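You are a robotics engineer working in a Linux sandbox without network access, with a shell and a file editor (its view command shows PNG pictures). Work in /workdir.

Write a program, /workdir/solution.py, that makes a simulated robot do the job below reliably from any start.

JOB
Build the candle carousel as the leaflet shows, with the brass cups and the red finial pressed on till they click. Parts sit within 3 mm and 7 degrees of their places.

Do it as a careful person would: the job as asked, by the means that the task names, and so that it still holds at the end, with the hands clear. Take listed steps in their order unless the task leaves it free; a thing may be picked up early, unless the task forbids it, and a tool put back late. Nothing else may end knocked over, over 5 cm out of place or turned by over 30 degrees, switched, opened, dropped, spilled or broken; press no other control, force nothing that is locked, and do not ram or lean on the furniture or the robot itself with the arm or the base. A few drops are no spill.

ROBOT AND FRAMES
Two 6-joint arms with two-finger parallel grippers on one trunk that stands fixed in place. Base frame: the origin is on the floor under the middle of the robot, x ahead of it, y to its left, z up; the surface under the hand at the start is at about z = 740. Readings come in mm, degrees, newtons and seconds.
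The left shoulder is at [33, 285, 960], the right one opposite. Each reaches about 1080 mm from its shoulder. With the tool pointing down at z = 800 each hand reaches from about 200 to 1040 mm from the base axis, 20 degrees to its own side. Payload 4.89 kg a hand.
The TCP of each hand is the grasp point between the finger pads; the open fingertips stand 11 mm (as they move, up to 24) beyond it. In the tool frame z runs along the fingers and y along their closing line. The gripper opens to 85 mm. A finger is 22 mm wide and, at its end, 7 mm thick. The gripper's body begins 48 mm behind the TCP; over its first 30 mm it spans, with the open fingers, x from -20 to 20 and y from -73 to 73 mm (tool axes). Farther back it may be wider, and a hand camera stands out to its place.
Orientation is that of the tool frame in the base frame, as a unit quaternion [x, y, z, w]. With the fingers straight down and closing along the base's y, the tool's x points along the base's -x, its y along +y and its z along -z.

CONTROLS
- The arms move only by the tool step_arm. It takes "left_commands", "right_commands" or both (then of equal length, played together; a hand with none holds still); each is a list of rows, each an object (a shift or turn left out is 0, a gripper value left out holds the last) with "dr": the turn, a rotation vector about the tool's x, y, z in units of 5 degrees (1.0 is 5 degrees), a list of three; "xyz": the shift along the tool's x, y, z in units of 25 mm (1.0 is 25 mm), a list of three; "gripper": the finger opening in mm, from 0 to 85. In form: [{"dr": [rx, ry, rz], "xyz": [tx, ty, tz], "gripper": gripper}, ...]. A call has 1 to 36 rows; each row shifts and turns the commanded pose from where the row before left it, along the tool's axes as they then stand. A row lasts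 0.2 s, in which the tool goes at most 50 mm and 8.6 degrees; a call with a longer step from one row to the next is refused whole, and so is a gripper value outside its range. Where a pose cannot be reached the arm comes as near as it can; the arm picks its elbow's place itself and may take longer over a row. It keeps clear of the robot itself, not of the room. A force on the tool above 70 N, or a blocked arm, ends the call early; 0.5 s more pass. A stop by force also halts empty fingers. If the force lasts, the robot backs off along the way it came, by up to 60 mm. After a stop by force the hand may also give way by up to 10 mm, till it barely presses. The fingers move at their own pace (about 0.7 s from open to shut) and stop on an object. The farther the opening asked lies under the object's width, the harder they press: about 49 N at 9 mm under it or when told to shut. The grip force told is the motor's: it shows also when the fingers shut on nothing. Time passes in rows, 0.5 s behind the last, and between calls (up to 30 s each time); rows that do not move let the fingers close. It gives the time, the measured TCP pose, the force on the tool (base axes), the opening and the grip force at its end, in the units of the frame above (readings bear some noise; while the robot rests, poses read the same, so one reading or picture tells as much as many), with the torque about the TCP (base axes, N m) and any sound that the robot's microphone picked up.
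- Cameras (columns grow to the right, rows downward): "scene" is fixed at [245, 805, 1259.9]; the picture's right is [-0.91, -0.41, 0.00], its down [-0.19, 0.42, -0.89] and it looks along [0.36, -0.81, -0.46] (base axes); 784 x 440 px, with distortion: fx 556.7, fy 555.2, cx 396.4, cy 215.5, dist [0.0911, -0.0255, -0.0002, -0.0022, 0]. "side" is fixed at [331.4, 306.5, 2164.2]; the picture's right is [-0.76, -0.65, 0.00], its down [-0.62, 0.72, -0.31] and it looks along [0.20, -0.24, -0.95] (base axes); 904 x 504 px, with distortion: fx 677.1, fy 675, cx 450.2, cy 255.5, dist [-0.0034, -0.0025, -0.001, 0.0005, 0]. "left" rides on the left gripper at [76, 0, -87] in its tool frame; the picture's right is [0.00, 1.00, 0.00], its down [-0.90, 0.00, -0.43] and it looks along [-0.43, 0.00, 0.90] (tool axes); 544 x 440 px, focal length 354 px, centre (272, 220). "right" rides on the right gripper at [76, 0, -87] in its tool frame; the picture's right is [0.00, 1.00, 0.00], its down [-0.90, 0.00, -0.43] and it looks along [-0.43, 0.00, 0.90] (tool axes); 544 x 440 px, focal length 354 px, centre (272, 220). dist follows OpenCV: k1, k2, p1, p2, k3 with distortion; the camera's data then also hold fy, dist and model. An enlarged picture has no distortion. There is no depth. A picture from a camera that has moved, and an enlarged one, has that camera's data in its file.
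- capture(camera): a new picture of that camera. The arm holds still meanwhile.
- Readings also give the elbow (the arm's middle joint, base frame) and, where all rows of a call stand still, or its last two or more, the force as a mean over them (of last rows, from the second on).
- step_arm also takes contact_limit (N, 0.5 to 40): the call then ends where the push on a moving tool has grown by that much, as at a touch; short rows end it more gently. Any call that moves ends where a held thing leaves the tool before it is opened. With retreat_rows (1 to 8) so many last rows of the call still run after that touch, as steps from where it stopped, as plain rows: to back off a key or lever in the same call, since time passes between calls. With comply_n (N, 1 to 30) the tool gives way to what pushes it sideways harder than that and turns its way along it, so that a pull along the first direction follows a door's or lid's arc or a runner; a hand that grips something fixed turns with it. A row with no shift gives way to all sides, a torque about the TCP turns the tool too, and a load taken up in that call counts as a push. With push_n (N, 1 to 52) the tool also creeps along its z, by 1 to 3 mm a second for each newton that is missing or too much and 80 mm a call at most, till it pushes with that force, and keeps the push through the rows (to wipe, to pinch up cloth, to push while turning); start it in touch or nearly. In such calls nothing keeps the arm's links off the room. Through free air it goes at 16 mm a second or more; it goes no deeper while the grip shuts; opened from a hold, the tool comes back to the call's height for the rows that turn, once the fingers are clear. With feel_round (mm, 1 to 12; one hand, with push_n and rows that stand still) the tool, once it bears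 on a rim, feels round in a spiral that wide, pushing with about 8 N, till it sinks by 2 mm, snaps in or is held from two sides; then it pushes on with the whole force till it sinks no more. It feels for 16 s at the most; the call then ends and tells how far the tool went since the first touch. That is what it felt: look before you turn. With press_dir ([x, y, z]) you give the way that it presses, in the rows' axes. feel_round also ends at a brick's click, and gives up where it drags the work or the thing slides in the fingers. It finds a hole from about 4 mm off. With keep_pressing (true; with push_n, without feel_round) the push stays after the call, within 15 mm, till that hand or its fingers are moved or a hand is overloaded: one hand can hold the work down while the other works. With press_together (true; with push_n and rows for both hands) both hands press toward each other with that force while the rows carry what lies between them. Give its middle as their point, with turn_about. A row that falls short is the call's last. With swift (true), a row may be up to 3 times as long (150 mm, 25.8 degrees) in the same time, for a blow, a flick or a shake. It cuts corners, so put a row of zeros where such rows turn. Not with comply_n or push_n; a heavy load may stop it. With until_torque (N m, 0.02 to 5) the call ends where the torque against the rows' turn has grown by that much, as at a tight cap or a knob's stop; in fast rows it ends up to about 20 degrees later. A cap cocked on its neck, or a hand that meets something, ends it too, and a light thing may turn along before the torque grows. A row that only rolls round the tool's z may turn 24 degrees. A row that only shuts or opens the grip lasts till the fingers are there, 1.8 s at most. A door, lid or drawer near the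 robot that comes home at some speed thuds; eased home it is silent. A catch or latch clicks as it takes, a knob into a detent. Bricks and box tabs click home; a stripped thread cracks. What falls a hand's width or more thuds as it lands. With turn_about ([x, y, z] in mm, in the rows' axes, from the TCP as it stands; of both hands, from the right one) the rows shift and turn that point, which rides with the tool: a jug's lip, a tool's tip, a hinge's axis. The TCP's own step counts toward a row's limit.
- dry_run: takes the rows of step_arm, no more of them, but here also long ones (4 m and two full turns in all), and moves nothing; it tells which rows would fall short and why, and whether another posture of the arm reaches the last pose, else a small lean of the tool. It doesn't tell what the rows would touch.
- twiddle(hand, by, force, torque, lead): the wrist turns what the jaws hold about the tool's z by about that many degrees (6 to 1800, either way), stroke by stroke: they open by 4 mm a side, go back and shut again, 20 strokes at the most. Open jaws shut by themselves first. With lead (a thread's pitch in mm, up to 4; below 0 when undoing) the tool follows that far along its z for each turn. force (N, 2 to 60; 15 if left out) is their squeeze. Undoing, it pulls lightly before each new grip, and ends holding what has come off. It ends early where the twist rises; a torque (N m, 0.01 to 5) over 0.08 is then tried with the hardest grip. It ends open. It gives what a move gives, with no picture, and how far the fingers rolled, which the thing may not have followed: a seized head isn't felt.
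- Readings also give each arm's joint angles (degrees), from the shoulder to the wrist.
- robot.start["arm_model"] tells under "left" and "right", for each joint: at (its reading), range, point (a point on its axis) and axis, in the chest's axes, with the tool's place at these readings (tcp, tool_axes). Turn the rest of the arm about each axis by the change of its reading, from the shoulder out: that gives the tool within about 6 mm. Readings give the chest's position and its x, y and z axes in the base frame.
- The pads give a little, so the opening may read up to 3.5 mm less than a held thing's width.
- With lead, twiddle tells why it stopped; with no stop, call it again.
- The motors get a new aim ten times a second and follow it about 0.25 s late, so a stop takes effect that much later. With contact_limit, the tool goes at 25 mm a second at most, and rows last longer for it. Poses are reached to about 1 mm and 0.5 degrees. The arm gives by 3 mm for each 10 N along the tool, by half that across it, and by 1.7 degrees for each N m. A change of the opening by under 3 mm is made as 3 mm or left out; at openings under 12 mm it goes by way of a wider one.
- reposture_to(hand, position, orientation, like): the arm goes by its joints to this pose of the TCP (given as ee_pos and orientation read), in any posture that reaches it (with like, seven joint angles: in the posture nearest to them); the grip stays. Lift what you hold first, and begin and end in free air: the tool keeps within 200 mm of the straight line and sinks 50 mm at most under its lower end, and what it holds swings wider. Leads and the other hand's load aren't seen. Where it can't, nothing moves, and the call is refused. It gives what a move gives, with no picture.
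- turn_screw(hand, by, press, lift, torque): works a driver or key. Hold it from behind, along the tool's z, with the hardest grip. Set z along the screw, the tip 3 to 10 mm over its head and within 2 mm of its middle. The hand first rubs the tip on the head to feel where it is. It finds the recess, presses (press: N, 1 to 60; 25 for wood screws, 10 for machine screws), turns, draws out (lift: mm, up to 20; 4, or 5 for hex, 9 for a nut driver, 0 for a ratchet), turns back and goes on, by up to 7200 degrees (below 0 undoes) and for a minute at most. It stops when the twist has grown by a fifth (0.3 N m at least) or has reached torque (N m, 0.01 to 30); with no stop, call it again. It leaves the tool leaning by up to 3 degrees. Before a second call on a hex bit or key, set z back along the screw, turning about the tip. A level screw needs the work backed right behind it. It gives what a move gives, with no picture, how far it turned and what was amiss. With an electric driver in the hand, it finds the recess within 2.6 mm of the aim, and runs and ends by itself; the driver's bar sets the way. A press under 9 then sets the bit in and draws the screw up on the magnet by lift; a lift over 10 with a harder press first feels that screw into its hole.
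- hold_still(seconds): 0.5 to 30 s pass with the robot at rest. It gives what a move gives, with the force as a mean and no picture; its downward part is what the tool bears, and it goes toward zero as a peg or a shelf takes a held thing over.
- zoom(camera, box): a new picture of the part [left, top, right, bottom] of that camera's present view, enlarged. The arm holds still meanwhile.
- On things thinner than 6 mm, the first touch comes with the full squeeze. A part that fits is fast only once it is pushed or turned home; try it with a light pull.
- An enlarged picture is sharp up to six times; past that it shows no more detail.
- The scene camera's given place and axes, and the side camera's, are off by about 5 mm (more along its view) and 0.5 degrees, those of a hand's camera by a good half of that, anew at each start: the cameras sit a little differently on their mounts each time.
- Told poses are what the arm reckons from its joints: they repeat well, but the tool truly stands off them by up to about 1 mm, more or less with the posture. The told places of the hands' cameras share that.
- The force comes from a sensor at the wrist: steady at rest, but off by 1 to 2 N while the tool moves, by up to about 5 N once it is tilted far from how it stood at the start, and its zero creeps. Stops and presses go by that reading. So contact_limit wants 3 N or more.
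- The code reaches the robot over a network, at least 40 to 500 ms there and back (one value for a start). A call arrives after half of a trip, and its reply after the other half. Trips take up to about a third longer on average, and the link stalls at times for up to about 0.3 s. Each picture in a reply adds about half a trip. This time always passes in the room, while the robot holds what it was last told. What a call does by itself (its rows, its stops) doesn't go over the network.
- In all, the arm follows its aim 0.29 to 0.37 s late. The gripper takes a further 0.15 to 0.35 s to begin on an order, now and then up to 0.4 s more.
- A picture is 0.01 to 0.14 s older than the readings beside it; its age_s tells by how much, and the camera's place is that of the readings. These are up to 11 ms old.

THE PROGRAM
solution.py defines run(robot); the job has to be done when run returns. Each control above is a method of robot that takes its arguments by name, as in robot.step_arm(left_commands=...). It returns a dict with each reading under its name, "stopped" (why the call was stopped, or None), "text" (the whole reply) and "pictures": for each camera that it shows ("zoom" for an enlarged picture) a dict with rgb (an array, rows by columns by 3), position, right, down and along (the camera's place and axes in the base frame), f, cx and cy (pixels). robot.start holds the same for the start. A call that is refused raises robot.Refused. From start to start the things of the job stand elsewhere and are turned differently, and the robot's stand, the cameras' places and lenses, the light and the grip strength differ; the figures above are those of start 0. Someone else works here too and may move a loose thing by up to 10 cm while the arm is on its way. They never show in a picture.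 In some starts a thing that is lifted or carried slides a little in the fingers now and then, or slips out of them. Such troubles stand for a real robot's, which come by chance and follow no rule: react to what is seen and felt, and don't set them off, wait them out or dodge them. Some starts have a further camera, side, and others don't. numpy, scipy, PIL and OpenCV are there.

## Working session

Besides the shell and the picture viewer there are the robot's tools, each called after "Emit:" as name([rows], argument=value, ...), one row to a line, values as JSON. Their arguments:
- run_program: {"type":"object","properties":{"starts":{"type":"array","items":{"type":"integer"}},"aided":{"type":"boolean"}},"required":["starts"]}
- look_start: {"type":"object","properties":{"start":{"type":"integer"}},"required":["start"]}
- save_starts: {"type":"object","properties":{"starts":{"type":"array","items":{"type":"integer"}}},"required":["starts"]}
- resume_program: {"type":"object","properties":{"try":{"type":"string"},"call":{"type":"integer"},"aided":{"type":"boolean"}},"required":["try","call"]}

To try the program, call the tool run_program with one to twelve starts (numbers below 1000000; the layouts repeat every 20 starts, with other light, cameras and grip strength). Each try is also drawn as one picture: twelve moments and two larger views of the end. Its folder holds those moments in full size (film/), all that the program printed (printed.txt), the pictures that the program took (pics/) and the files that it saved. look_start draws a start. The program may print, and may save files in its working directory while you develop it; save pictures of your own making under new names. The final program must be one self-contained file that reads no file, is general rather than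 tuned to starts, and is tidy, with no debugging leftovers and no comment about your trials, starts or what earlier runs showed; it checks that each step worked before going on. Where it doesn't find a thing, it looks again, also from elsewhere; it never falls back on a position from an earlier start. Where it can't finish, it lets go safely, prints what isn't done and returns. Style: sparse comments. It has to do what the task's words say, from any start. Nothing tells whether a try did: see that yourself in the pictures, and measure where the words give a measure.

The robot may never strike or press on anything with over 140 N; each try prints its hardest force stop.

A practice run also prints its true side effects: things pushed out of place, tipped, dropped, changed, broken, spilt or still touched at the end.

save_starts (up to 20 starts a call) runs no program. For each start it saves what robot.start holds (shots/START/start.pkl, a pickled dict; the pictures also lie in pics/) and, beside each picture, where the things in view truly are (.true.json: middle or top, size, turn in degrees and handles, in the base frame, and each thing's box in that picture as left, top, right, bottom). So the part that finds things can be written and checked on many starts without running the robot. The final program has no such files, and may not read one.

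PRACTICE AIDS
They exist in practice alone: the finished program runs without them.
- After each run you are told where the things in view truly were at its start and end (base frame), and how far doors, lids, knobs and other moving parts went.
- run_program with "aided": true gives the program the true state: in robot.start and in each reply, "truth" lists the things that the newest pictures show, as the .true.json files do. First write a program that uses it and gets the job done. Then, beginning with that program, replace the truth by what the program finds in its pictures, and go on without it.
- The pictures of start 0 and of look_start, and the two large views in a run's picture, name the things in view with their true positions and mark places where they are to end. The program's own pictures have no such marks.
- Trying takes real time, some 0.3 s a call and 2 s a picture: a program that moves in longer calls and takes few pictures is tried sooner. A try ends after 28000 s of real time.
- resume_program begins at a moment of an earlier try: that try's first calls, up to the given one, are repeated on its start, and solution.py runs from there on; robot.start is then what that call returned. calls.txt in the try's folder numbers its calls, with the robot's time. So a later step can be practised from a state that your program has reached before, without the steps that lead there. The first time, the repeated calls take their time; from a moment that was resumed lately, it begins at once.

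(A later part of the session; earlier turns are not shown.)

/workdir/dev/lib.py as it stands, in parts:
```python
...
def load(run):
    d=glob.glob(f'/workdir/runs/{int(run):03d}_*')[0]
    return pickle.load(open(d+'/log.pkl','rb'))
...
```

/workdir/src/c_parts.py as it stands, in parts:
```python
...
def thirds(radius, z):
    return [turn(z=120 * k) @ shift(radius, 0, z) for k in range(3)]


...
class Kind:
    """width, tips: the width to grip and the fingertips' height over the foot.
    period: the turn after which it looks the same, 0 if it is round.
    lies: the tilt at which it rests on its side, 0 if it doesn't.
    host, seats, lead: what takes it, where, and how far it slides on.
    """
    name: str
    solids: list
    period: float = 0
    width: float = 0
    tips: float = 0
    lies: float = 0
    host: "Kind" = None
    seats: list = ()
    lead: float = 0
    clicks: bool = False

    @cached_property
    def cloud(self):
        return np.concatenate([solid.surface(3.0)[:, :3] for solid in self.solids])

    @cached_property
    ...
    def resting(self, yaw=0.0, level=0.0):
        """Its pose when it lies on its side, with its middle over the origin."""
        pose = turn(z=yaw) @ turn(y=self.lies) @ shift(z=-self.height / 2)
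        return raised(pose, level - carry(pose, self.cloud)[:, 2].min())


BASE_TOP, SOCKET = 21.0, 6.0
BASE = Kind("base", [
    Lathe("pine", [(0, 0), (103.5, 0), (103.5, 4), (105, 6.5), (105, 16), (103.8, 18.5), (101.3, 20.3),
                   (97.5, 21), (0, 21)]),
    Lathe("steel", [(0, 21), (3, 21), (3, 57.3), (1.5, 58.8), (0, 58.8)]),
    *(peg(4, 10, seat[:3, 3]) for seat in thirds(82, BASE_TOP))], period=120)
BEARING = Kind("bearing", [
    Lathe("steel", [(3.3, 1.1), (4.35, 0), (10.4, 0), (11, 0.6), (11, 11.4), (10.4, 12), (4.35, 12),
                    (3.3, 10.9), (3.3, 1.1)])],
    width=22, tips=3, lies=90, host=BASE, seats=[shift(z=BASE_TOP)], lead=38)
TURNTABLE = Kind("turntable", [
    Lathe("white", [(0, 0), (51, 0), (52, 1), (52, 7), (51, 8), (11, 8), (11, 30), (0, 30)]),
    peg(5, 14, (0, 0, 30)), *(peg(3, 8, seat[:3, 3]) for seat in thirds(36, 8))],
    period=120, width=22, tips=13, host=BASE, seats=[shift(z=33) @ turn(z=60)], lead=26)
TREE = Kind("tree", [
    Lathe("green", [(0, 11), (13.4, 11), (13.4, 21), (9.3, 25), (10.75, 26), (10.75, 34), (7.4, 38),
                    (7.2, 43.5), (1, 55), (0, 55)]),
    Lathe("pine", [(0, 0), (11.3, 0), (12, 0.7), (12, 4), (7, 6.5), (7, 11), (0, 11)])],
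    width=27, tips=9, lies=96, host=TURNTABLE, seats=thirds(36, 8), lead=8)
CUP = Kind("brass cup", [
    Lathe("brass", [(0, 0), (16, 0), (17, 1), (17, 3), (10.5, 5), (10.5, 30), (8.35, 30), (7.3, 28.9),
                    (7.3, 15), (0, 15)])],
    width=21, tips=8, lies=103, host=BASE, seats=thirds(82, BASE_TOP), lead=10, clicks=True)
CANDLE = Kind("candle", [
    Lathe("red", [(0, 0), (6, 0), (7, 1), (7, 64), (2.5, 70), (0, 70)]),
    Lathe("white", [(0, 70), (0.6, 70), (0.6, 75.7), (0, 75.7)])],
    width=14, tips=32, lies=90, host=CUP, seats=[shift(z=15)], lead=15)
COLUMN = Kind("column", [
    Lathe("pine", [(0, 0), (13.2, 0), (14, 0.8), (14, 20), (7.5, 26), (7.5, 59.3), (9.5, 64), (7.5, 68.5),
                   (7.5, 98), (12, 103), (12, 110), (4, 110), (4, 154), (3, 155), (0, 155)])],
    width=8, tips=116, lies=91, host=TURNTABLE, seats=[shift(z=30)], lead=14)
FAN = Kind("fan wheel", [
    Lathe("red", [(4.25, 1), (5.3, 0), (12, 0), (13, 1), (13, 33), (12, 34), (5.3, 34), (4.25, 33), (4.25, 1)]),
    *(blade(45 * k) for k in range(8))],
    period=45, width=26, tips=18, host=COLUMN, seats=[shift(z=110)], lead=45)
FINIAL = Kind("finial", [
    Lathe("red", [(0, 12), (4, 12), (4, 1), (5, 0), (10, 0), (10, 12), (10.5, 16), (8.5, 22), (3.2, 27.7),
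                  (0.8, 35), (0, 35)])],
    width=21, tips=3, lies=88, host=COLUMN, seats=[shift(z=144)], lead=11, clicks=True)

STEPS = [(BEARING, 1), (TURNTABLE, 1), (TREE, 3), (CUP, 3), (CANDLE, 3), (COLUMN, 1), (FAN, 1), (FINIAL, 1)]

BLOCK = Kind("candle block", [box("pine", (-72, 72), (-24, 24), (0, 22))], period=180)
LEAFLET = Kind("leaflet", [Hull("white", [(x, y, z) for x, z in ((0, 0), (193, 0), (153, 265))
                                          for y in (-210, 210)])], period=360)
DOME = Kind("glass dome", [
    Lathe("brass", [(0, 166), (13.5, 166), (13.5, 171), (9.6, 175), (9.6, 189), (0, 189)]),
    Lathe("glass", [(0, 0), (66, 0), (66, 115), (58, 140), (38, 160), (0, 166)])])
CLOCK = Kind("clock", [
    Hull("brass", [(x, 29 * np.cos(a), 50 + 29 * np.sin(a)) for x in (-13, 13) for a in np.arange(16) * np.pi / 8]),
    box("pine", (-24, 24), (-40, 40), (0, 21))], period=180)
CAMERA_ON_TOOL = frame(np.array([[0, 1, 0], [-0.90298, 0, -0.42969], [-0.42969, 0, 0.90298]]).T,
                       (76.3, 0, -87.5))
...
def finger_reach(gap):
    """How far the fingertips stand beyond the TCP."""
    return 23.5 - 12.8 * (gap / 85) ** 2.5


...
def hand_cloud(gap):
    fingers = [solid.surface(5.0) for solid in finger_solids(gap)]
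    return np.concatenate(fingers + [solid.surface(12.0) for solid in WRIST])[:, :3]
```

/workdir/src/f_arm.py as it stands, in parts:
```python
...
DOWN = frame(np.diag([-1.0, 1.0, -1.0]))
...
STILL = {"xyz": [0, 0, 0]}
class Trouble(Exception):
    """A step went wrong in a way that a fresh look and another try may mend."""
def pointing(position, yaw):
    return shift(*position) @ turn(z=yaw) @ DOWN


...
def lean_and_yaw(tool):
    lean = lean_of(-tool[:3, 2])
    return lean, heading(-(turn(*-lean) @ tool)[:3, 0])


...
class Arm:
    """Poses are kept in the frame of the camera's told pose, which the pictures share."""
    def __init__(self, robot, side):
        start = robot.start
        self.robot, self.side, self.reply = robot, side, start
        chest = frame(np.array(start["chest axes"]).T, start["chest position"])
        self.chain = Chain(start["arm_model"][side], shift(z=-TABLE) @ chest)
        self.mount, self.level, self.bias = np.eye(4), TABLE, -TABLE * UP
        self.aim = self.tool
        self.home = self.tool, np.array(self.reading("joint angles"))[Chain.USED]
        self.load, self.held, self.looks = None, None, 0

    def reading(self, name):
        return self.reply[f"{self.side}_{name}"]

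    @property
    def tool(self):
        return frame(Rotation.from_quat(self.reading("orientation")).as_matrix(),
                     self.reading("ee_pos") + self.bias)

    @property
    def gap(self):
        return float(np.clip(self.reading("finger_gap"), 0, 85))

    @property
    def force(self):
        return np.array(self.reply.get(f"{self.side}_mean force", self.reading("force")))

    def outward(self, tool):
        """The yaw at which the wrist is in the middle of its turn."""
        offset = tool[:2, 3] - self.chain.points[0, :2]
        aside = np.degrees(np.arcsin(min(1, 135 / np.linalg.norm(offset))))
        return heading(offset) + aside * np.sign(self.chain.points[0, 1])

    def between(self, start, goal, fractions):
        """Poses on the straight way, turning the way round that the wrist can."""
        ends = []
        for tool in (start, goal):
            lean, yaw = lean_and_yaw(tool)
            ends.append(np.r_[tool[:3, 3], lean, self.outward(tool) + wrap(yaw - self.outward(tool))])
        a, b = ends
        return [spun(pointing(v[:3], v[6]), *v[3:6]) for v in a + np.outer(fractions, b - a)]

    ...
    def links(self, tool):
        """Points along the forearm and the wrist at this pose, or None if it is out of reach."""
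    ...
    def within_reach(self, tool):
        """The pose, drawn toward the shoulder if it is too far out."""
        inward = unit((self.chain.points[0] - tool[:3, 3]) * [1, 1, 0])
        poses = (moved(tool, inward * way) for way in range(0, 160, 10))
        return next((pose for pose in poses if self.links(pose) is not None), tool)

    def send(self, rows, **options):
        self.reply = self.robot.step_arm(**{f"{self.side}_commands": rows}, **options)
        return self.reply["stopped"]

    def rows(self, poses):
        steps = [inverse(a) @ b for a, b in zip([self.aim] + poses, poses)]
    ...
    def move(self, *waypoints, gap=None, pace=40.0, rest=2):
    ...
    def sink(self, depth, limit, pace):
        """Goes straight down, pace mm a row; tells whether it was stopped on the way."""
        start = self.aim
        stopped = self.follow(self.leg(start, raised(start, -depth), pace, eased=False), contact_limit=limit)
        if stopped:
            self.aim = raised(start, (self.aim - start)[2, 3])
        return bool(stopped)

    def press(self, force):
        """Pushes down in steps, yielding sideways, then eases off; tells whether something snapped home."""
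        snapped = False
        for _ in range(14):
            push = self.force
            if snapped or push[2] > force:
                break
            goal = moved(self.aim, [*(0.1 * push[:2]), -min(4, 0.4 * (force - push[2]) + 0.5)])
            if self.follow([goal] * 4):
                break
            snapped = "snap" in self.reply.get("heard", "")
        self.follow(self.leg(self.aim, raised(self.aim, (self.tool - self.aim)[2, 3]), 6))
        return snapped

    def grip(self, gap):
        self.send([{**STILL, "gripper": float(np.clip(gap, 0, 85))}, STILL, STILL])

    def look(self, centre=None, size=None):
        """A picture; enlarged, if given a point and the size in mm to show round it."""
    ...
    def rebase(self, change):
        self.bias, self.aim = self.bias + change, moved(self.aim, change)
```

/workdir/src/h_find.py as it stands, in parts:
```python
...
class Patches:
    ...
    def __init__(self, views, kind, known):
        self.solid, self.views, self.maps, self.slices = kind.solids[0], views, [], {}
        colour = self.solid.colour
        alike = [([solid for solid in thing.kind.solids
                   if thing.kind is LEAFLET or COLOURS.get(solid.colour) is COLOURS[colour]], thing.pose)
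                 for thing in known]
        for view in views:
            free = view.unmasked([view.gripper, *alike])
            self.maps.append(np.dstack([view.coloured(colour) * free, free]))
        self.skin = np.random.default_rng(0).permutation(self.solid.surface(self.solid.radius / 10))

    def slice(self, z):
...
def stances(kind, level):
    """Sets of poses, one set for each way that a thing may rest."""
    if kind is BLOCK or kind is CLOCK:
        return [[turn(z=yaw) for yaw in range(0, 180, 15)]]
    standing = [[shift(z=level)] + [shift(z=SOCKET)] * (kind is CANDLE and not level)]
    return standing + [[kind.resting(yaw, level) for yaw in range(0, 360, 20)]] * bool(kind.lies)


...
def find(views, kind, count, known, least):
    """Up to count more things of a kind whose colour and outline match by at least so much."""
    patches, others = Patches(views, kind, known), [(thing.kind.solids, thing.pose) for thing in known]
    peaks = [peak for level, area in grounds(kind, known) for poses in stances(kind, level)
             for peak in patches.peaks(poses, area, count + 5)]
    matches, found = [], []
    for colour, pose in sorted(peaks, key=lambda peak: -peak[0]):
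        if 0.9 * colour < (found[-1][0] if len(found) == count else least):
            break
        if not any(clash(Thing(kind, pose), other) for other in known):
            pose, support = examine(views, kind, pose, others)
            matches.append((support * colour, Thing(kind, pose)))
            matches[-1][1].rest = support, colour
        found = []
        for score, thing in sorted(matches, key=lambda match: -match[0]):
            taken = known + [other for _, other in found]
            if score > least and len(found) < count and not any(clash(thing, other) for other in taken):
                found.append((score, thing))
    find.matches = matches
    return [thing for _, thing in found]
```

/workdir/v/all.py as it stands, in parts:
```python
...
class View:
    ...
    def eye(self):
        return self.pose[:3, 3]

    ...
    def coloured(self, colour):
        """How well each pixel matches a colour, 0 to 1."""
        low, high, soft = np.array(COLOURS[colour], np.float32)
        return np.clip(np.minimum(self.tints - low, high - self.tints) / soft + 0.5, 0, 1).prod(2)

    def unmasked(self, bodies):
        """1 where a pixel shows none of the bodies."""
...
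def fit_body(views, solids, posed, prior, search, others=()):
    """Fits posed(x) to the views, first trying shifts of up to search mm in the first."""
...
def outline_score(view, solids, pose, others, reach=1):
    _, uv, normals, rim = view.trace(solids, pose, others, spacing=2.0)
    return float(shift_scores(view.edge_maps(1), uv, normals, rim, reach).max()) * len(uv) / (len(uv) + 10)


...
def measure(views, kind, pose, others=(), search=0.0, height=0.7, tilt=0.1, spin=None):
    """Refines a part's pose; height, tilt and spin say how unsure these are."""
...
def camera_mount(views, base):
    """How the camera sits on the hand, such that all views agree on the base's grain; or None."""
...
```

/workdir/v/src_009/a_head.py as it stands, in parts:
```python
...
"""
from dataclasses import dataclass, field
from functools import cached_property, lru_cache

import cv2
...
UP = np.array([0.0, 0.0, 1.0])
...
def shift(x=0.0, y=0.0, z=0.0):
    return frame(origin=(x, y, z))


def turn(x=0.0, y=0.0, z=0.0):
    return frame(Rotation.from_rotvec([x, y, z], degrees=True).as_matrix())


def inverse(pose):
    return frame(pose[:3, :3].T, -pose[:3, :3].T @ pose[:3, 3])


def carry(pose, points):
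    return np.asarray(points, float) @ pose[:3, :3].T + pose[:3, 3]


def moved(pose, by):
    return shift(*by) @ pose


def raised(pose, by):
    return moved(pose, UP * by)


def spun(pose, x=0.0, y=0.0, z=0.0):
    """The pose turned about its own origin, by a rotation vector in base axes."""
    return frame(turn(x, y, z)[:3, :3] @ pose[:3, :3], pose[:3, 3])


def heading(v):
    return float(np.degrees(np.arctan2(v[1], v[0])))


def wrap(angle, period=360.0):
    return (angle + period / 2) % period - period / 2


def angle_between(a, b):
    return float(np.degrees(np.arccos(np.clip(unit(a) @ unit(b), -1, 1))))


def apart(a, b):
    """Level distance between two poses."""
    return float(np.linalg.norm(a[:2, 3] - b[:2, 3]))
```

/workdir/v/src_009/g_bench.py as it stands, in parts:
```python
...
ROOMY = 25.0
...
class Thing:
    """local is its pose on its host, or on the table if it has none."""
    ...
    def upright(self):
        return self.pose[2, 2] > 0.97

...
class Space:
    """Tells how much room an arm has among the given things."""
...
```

```bash
cd /workdir; python3 - <<'EOF'
p='/workdir/src/h_find.py'; s=open(p).read()
s=s.replace('''            free = view.unmasked([view.gripper, *alike])
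''','''            free = view.unmasked([view.gripper, *alike])
            if colour == "pine":
                free *= 1 - np.maximum(view.coloured("red"), view.coloured("green"))
''')
s=s.replace('''    standing = [[shift(z=level)] + [shift(z=SOCKET)] * (kind is CANDLE and not level)]
    return standing + [[kind.resting(yaw, level) for yaw in range(0, 360, 20)]] * bool(kind.lies)
''','''    lying = [[kind.resting(yaw, level) for yaw in range(0, 360, 20)]] if kind.lies else []
    if kind is CANDLE:
        return lying if level else lying + [[shift(z=SOCKET)]]
    return lying + [[shift(z=level)]]
''')
s=s.replace('''            matches[-1][1].rest = support, colour
''','').replace('''    find.matches = matches
''','')
open(p,'w').write(s)

p='/workdir/src/c_parts.py'; s=open(p).read()
s=s.replace('''    lies: the tilt at which it rests on its side, 0 if it doesn't.
''','''    lies: the tilt at which it rests on its side, 0 if it doesn't.
    waist: width and tips for a grip on it as it lies.
''')
s=s.replace('''    lies: float = 0
''','''    lies: float = 0
    waist: tuple = ()
''')
s=s.replace("tips=3, lies=90, host=BASE","tips=3, lies=90, waist=(22, 11), host=BASE")
s=s.replace("lies=96, host","lies=96, waist=(27, 13), host")
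s=s.replace("lies=103, host","lies=103, waist=(21, 16), host")
s=s.replace("tips=32, lies=90, host","tips=32, lies=90, waist=(14, 28), host")
s=s.replace("lies=91, host","lies=91, waist=(15, 42), host")
s=s.replace("lies=88, host","lies=88, waist=(21, 12.5), host")
s=s.replace('''STEPS = [(BEARING, 1), (TURNTABLE, 1), (TREE, 3), (CUP, 3), (CANDLE, 3), (COLUMN, 1), (FAN, 1), (FINIAL, 1)]''',
'''STEPS = [BEARING, TURNTABLE, TREE, CUP, CANDLE, COLUMN, FAN, FINIAL]''')
open(p,'w').write(s)

p='/workdir/src/f_arm.py'; s=open(p).read()
s=s.replace('''        self.load, self.held, self.looks = None, None, 0
''','''        self.load, self.held, self.width = None, None, 0.0
        self.looks, self.snapped = 0, False
''')
s=s.replace('''        return self.reply["stopped"]

    def rows''','''        self.snapped |= "snap" in self.reply.get("heard", "")
        return self.reply["stopped"]

    def rows''')
s=s.replace('''        """Pushes down in steps, yielding sideways, then eases off; tells whether something snapped home."""
        snapped = False
        for _ in range(14):
            push = self.force
            if snapped or push[2] > force:
                break
''','''        """Pushes down in steps, yielding sideways, till the force or a snap comes; then eases off."""
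        for _ in range(14):
            push = self.force
            if self.snapped or push[2] > force:
                break
''')
s=s.replace('''            snapped = "snap" in self.reply.get("heard", "")
''','').replace('''        return snapped

    def grip''','''
    def grip''')
open(p,'w').write(s)

p='/workdir/src/g_bench.py'; s=open(p).read()
s=s.replace('''    @property
    def cloud(self):
        return carry(self.pose, self.kind.cloud)
''','''    @property
    def width(self):
        return self.kind.width if self.upright or not self.kind.lies else self.kind.waist[0]

    @property
    def middle(self):
        return carry(self.pose, UP * self.kind.height / 2)

    @property
    def cloud(self):
        return carry(self.pose, self.kind.cloud)
''').replace("self.pose[2, 2] > 0.97","self.pose[2, 2] > 0.8")
open(p,'w').write(s)
EOF
cat > src/i_task.py <<'EOF'


# ---------------------------------------------------------------- the job

OPENING, SQUEEZE, PUSH = 16.0, 10.0, 55.0
SEEN, TRIES = 0.45, 12
CONTENTS = [(LEAFLET, 2), (BASE, 1), (FAN, 1), (TURNTABLE, 1), (CLOCK, 1), (BLOCK, 1), (CANDLE, 3), (TREE, 3),
            (CUP, 3), (FINIAL, 1), (COLUMN, 1), (BEARING, 1), (DOME, 1)]
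SURVEY = {"left": [(560, 130), (790, 130), (790, 420), (560, 420)], "right": [(560, -200), (790, -200)]}
SURVEY_SHIFTS = np.array([(0, 0), (-40, 60), (30, -60), (-110, -20), (-20, -130)])


def viewpoint(point, distance, yaw, lean=0.0):
    """The tool's pose from which the camera has the point in the middle of its picture."""
    tool = turn(z=yaw) @ turn(y=lean) @ DOWN
    return moved(tool, point - carry(tool @ CAMERA_ON_TOOL, (0, 0, distance)))


def extent(kind):
    return max(2 * kind.radius, 0.8 * kind.height) + 45


def hover(thing, tool):
    """The pose straight above at which the hand clears the thing."""
    lowest = carry(tool, hand_cloud(round(thing.width)))[:, 2].min()
    return raised(tool, thing.cloud[:, 2].max() + 15 - lowest)


def grips(thing):
    """Sets of tool poses that grip the thing, the best set first."""
    kind, pose = thing.kind, thing.pose
    back = shift(z=finger_reach(thing.width)) @ DOWN
    if thing.upright:
        yaws = np.arange(22.5, 360, 45) if kind is FAN else np.arange(0, 360, 15)
        for leans in ((0,), (-15, 15), (-30, 30)):
            yield [pose @ shift(z=kind.tips + abs(lean) / 5) @ turn(z=yaw) @ turn(y=lean) @ back
                   for yaw in yaws for lean in leans]
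        return
    waist = UP * kind.waist[1]
    height, along = carry(kind.resting(), waist)[2], turn(z=heading(pose[:3, 2]))
    # The first set leans so far that the thing can be stood up with the camera on top.
    for leans, flips in (((kind.lies - 58, kind.lies - 52), (180,)), ((0,), (0, 180)), ((-20, 20), (0, 180))):
        yield [shift(*carry(pose, waist)) @ shift(z=max(2.5 + 11 * np.sin(np.radians(abs(lean))) - height, -4))
               @ along @ turn(y=lean) @ turn(z=flip) @ back for lean in leans for flip in flips]


def sits(thing, seat):
    miss = inverse(seat) @ thing.pose
    twist = wrap(heading(miss[:3, 0]), thing.kind.period) if thing.kind.period else 0
    return np.linalg.norm(miss[:3, 3]) < 2.8 and angle_between(miss[:3, 2], UP) < 5 and abs(twist) < 5


class Builder:
    def __init__(self, robot):
        self.robot, self.arms = robot, [Arm(robot, side) for side in ("left", "right")]
        self.things, self.busy, self.views, self.area = [], list(self.arms), [], None
        self.lost, self.surveys, self.setbacks = True, 0, 0

    def every(self, kind):
        return [thing for thing in self.things if thing.kind is kind]

    def bodies(self, *without):
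        return [(thing.kind.solids, thing.pose) for thing in self.things if thing not in without]

    def space(self, arm, *without):
        return Space(arm, [thing for thing in self.things if thing not in without])

    @property
    def base(self):
        if not self.every(BASE):
            raise Trouble("the base is not in sight")
        return self.every(BASE)[0]

    # ------------------------------------------------------------ getting about

    def go(self, arm, goal, gap=None):
        route = self.space(arm).route(goal, max(arm.gap, gap or 0))
        arm.move(*route, gap=gap, pace=25 if arm.load else 40)

    def park(self, arm):
        side = np.sign(arm.chain.points[0, 1])
        self.go(arm, pointing((400, side * 560, 340), side * 20))
        self.busy.remove(arm)

    def use(self, arm):
        for other in [other for other in self.busy if other is not arm]:
            self.park(other)
        self.busy = [arm]

    def step_aside(self, arm, tool, gap=None):
        """Goes above and beside a pose, for a view from another angle."""
        space = self.space(arm)
        poses = [arm.within_reach(raised(tool, up) @ shift(y=y)) for up in (40, 80, 130) for y in (-55, 55)]
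        self.go(arm, max(poses, key=lambda pose: min(space.room([pose], gap or arm.gap, True), 18)), gap)

    # ------------------------------------------------------------ looking

    def survey(self):
        """Looks over the table from above, each time from other places."""
        aside = SURVEY_SHIFTS[self.surveys % len(SURVEY_SHIFTS)]
        self.surveys, self.views = self.surveys + 1, []
        for arm in sorted(self.arms, key=lambda arm: arm not in self.busy):
            self.use(arm)
            for spot in SURVEY[arm.side] + aside:
                self.go(arm, arm.within_reach(viewpoint(np.r_[spot, 0], 485, 0, 15)), 85)
                self.views.append(arm.look())
        self.recognise()

    def recognise(self):
        """Lists anew what the last survey shows; what has been fitted stays with the base."""
        views = [view.calibrate(view.arm.mount, view.arm.level) for view in self.views]
        known, fitted = [], [thing for thing in self.things if thing.host]
        for kind, count in CONTENTS:
            count -= sum(thing.kind is kind for thing in fitted)
            least = max(0.33 - 0.04 * self.setbacks, 0.17) if kind.width else 0.15
            found = find(views, kind, count, known, least) if count else []
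            if kind is BASE and fitted:
                if found and apart(found[0].pose, self.base.pose) > 8:
                    self.follow_base(views, found[0].pose, fitted)
                found = [self.base] + fitted
            known += found
        self.things = known

    def follow_base(self, views, pose, fitted):
        base = self.base
        place = moved(base.pose, (pose - base.pose)[:3, 3] * [1, 1, 0])

        def match(twist):
            base.pose = spun(place, z=twist)
            marks = [(BASE.solids[-3:], base.pose)] + [(thing.kind.solids, thing.pose) for thing in fitted]
            return sum(outline_score(view, *mark, self.bodies(), 2) for view in views for mark in marks)

        base.pose = spun(place, z=max(range(-60, 60, 3), key=match))

    def inspect(self, arm, thing, earlier=(), **unsure):
        """Looks at a thing from where the arm is and refines its pose; gives the view."""
        view = arm.look(thing.middle, extent(thing.kind))
        pose, fit = measure([view, *earlier], thing.kind, thing.pose, self.bodies(thing) + view.load, **unsure)
        if fit.support < SEEN:
            raise Trouble(f"the {thing.kind.name} is not where it was")
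        thing.pose = pose
        return view

    def calibrate(self, arm):
        """Feels the base's height, then finds how the camera sits from several views of it."""
        self.use(arm)
        base = self.base
        ahead = arm.outward(base.pose)
        self.go(arm, arm.within_reach(viewpoint(carry(base.pose, UP * BASE_TOP), 300, ahead)), 85)
        self.inspect(arm, base, search=20, height=5)
        base.pose = raised(base.pose, -base.pose[2, 3])
        top = carry(base.pose, UP * BASE_TOP)

        spots = [carry(base.pose @ turn(z=60) @ seat, UP * finger_reach(0)) for seat in thirds(52, BASE_TOP)]
        spot = min(spots, key=lambda spot: np.linalg.norm(spot - arm.chain.points[0]))
        touch = pointing(spot, ahead + wrap(heading(spot - top) - ahead, 180))
        self.go(arm, raised(touch, 20), 0)
        if not arm.sink(35, 4, 2):
            raise Trouble("the base's top wasn't felt")
        arm.press(3)
        rise = (arm.tool - touch)[2, 3]
        arm.level += rise
        arm.rebase(-rise * UP)
        arm.move(raised(arm.aim, 50), rest=0)

        views, space = [], self.space(arm)
        for distance, yaw, lean in ((400, 0, 0), (260, 0, 0), (260, -115, 0), (260, 115, 0),
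                                    (330, 0, -22), (330, 0, 22)):
            poses = (viewpoint(top, distance + more, ahead + yaw + twist, lean)
                     for more in (0, 50, -30) for twist in (0, -25, 25))
            pose = next((pose for pose in poses if space.room([pose], 85) >= ROOMY), None)
            if pose is not None:
                self.go(arm, pose, 85)
                views.append(arm.look(top, 235))
        mount = camera_mount(views, base.pose) if len(views) >= 4 else None
        pose, fit = measure(views, BASE, base.pose, self.bodies(base), search=8, height=0.01)
        if mount is None or fit.support < 0.6:
            raise Trouble("the views of the base don't agree")
        arm.mount, base.pose = mount, pose
        return True

    def check_hold(self, arm):
        """Looks how the load sits in the fingers; tells whether it has slid."""
        kind, held = arm.load.kind, arm.held
        view = arm.look(carry(arm.tool @ held, UP * kind.height / 2), extent(kind))

        def slid(x, tilt):
            return shift(x[0], x[3], x[1]) @ turn(y=tilt + x[2]) @ held

        def attempt(tilt):
            return fit_body([view], kind.solids, lambda x: view.tool @ slid(x, tilt), [3, 3, 4, 0.3], 10,
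                            self.bodies()), tilt

        fit, tilt = attempt(0)
        if fit.support < 0.6:
            fit, tilt = max(map(attempt, range(-32, 33, 8)), key=lambda a: a[0].support - abs(a[1]) / 300)
        if fit.support < SEEN:
            raise Trouble(f"the {kind.name} is askew in the fingers")
        if not tilt and np.all(np.abs(fit.x) < 0.5 + 2 * fit.spread):
            return False
        arm.held = slid(fit.x, tilt)
        return True

    # ------------------------------------------------------------ taking up and putting down

    def choose(self, things, seat):
        """The arm, the thing, the grip in the thing's frame and the opening that leave the most room."""
        for opening in (OPENING, 7):
            options = []
            for arm, thing in product(self.arms, things):
                delivers = arm.links(pointing(seat[:3, 3] + 100 * UP, arm.outward(seat))) is not None
                space, gap = self.space(arm, thing), thing.width + opening
                far = np.linalg.norm((thing.pose[:3, 3] - arm.chain.points[0])[:2])
                for rank, tools in enumerate(grips(thing)):
                    rooms = [space.room([tool, raised(tool, 25), hover(thing, tool)], gap) for tool in tools]
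                    cost = 12 * rank + 30 * (not delivers) + far / 100
                    options += [(min(room, 15) - cost - arm.twist(tool) / 60, arm, thing, inverse(thing.pose) @ tool, gap)
                                for tool, room in zip(tools, rooms) if room > opening / 6]
                    if max(rooms) > opening / 6:
                        break
            if options:
                return max(options, key=lambda option: option[0])[1:]
        raise Trouble(f"there is no room to grip the {things[0].kind.name}")

    def take(self, arm, thing, grip, gap):
        name, unsure = thing.kind.name, {} if thing.upright else dict(tilt=1.5, spin=8)
        self.use(arm)
        self.step_aside(arm, hover(thing, thing.pose @ grip), gap)
        view = self.inspect(arm, thing, search=14, height=3, **unsure)
        self.go(arm, hover(thing, thing.pose @ grip))
        self.inspect(arm, thing, [view], search=6, height=3, **unsure)
        arm.move(hover(thing, thing.pose @ grip), rest=0)
        if arm.sink((arm.aim - thing.pose @ grip)[2, 3], 5, 5):
            raise Trouble(f"the fingers met something at the {name}")
        arm.grip(thing.width - SQUEEZE)
        if not -4.5 < arm.gap - thing.width < 2:
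            raise Trouble(f"the {name} is not between the fingers")
        self.inspect(arm, thing, search=4, **unsure)
        self.things.remove(thing)
        arm.load, arm.held, arm.width = thing, inverse(arm.tool) @ thing.pose, thing.width
        arm.move(raised(arm.aim, 25), pace=8, rest=0)

    def let_go(self, arm):
        thing, arm.load = arm.load, None
        thing.pose = arm.tool @ arm.held
        self.things.append(thing)
        arm.grip(arm.width + OPENING)
        arm.move(hover(thing, arm.aim), pace=12)

    def resting_places(self, arm):
        """Tool poses that put the load on a free spot, standing if the grip allows it; the best first."""
        kind, space, options = arm.load.kind, self.space(arm), []
        stands = arm.held[2, 2] < -0.4 or not kind.lies
        rolls = (kind.resting() @ turn(z=roll) for roll in range(360))
        stance = np.eye(4) if stands else min(rolls, key=lambda pose: (pose @ inverse(arm.held))[2, 2])
        for spot in self.area:
            free = space.distance([spot + 20 * UP], 230) - (kind.radius if stands else kind.height / 2)
            reach = max(np.linalg.norm((spot - other.chain.points[0])[:2]) for other in self.arms)
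            for yaw in range(0, 360, 30) if free > 30 else ():
                tool = shift(*spot) @ turn(z=yaw) @ stance @ inverse(arm.held)
                cost = apart(tool, arm.aim) / 30 + max(reach - 800, 0) / 10 + arm.twist(tool) / 30
                options.append((min(free, 130) / 4 - cost, tool))
        for _, tool in sorted(options, key=lambda option: -option[0]):
            regrips = [] if stands else next(grips(Thing(kind, tool @ arm.held)))[:1]
            if space.room([raised(pose, up) for pose in [tool] + regrips for up in (3, 50)], arm.width + OPENING) > 12:
                yield tool

    def set_down(self, arm):
        tool = next(self.resting_places(arm), None)
        if tool is None:
            raise Trouble(f"there is no room to put the {arm.load.kind.name} down")
        place = tool @ arm.held
        self.go(arm, raised(tool, 15))
        with suppress(Trouble):
            if self.check_hold(arm):
                arm.move(raised(place @ inverse(arm.held), 15))
        arm.sink(25, 4, 1.2)
        self.let_go(arm)

    # ------------------------------------------------------------ fitting

    def lookout(self, arm, tool):
        """A pose above the given one from which the camera sees past the load."""
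        kind = arm.load.kind
        return arm.within_reach(raised(tool, max(kind.lead + 60, 110 - kind.tips))
                                @ shift(x=-40 if kind.radius < 30 else -55))

    def best_seat(self, arm, host, seat):
        """The seat turned so that the hand has the most room; None if this grip won't do."""
        kind, space = arm.load.kind, self.space(arm)

        def worth(seat):
            tool = host.pose @ seat @ inverse(arm.held)
            room = min(space.room([raised(tool, up) for up in (0, 30, 60)], arm.width + OPENING),
                       2 * space.room([self.lookout(arm, tool)], arm.width, True))
            return min(room, 15) - arm.twist(tool) / 40 if room > 2 else -np.inf

        best = max((seat @ turn(z=yaw) for yaw in np.arange(0, 360, kind.period or 15)), key=worth)
        return best if arm.held[2, 2] < -0.99 and worth(best) > -np.inf else None

    def insert(self, arm, host, seat):
        """Slides the load onto its seat, trying a little aside where it stands on the rim."""
        kind = arm.load.kind

        def goal():
            return host.pose @ seat @ inverse(arm.held)

        self.go(arm, self.lookout(arm, goal()))
        self.inspect(arm, self.base, search=10, height=0.2)
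        if host is not self.base:
            self.inspect(arm, host, search=4, height=0.2)
        self.check_hold(arm)
        for aside in ((0, 0), (2, 0), (-2, 0), (0, 1.5), (0, -1.5), (4, 0), (-4, 0)):
            self.go(arm, raised(goal(), kind.lead + 8) @ shift(*aside))
            if self.check_hold(arm):
                arm.move(raised(goal(), kind.lead + 8) @ shift(*aside))
            arm.snapped = False
            arm.sink(kind.lead + 11, 4, 1.5)
            arm.press(8)
            if arm.snapped or (arm.tool - goal())[2, 3] < 3 + 1.5 * kind.clicks:
                if kind.clicks:
                    arm.press(PUSH)
                return self.let_go(arm)
            arm.move(raised(goal(), kind.lead + 8) @ shift(*aside), pace=5, rest=0)
        raise Trouble(f"the {kind.name} does not go on")

    def press_home(self, arm, thing):
        """Presses on the top of a part with the fingers nearly shut."""
        self.use(arm)
        top, space = carry(thing.pose, UP * (thing.kind.height + finger_reach(12) + 6)), self.space(arm, thing)
        tools = [pointing(top, arm.outward(thing.pose) + wrap(yaw)) for yaw in range(0, 360, 15)]
        self.go(arm, max(tools, key=lambda tool: min(space.room([raised(tool, -18)], 12), 15) - arm.twist(tool) / 40), 12)
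        self.inspect(arm, self.base, search=4, height=0.2)
        arm.snapped = False
        if arm.sink(24, 4, 1.5):
            arm.press(PUSH)
        arm.move(hover(thing, arm.aim), pace=8)

    def confirm(self, arm, thing, seat):
        """Looks whether a part that was just let go sits in its place, if need be twice."""
        for again in (False, True):
            if again:
                self.step_aside(arm, arm.aim)
            thing.pose = seat
            with suppress(Trouble):
                self.inspect(arm, thing, search=5, height=0.2, tilt=1)
                if sits(thing, seat):
                    return
        raise Trouble(f"the {thing.kind.name} does not sit in its place")

    def fit(self, kind, host, seat):
        """One try at filling a seat; tells whether it is filled."""
        loose = [thing for thing in self.every(kind) if not thing.host]
        if not loose:
            raise Trouble(f"no loose {kind.name} is in sight")
        arm, thing, grip, gap = self.choose(loose, host.pose @ seat)
        self.take(arm, thing, grip, gap)
        turned = self.best_seat(arm, host, seat)
        if turned is None:
            return self.set_down(arm)
        self.insert(arm, host, turned)
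        self.confirm(arm, thing, host.pose @ seat)
        if kind.clicks and not arm.snapped:
            self.press_home(arm, thing)
        thing.host, thing.local = host, seat
        return True

    # ------------------------------------------------------------ keeping on

    def clear(self):
        """Frees the hands and lifts them out of the work."""
        for arm in self.busy:
            arm.send([STILL] * 3)
            if arm.load and arm.gap < arm.width - 5:
                arm.load = None
            if not arm.load and 2 < arm.gap < 60 and arm.reading("finger_force") > 5:
                arm.grip(arm.gap + OPENING)
            arm.aim = arm.tool
            if arm.aim[2, 3] < 300:
                arm.move(arm.within_reach(raised(arm.aim, 50)), pace=10, rest=0)
            if arm.load:
                self.set_down(arm)

    def persist(self, step, *arguments):
        """Repeats a step till it has worked, with a fresh look after each trouble."""
        self.setbacks = 0
        for _ in range(TRIES):
            try:
                if self.lost:
                    self.clear()
                    self.survey()
                    self.lost = False
                if step(*arguments):
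                    return
            except (Trouble, self.robot.Refused) as trouble:
                print(f"Looking again: {trouble}")
                self.lost, self.setbacks = True, self.setbacks + 1
        raise Trouble("it has been tried too often")

    def mark_area(self):
        """Spots among the laid-out parts, where the table is known to be bare."""
        places = [thing.pose[:2, 3] for thing in self.things if thing.kind.width] + [self.base.pose[:2, 3]]
        planes = ConvexHull(places).equations
        grid = np.mgrid[380:800:30, -400:420:30, 0:1].reshape(3, -1).T
        self.area = grid[(grid[:, :2] @ planes[:, :2].T + planes[:, 2]).max(1) < 50]

    def build(self):
        for arm in self.arms[::-1]:
            self.persist(self.calibrate, arm)
        self.recognise()
        self.mark_area()
        for kind in STEPS:
            for host, seat in product(self.every(kind.host), kind.seats):
                self.persist(self.fit, kind, host, seat)

    def finish(self):
        with suppress(Trouble, self.robot.Refused):
            self.clear()
            self.park(self.busy[0])
        for kind, count in CONTENTS:
            missing = count - sum(bool(thing.host) for thing in self.every(kind))
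            if kind in STEPS and missing:
                print(f"Not fitted: {missing} x {kind.name}")


def run(robot):
    builder = Builder(robot)
    try:
        builder.build()
    except Trouble as trouble:
        print(f"Giving up: {trouble}")
    builder.finish()
EOF
python3 - <<'EOF'
p='/workdir/src/a_head.py'; s=open(p).read()
s=s.replace("from dataclasses import dataclass, field\nfrom functools import cached_property, lru_cache\n","from contextlib import suppress\nfrom dataclasses import dataclass\nfrom functools import cached_property, lru_cache\nfrom itertools import product\n")
open(p,'w').write(s)
p='/workdir/src/f_arm.py'; s=open(p).read()
s=s.replace('''    def between(self, start''','''    def twist(self, tool):
        return abs(wrap(lean_and_yaw(tool)[1] - self.outward(tool)))

    def between(self, start''')
open(p,'w').write(s)
EOF
grep -h "finger_force\|heard" runs/009_start104/log.txt | head -20 | cut -c1-200; grep -c snap runs/00[89]*/log.txt
```

```text
  #225 t=612.9 l 4r  [743.0, -3.5, 790.0] F [-4.78, 3.49, 43.24] g 20.5  {'heard': 'snap'}
  #253 t=676.9 r 4r  [623.6, 78.3, 790.3] F [-4.21, -2.37, 29.8] g 20.5  {'heard': 'snap'}
  #279 t=735.5 l 4r  [612.2, -63.9, 793.2] F [-3.72, 2.71, 23.05] g 20.5  {'heard': 'snap'}
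  #468 t=1233.1 l 36r  [483.6, 290.6, 1113.1] F [0.5, 1.5, 0.6] g 11.3 stopped in row 20 (left hand): the held thing left the tool; the commanded pose is now the measured one {'heard': 'thud, thud', '
runs/008_start0/log.txt:8
runs/009_start101/log.txt:3
runs/009_start102/log.txt:3
runs/009_start103/log.txt:0
runs/009_start104/log.txt:3
```

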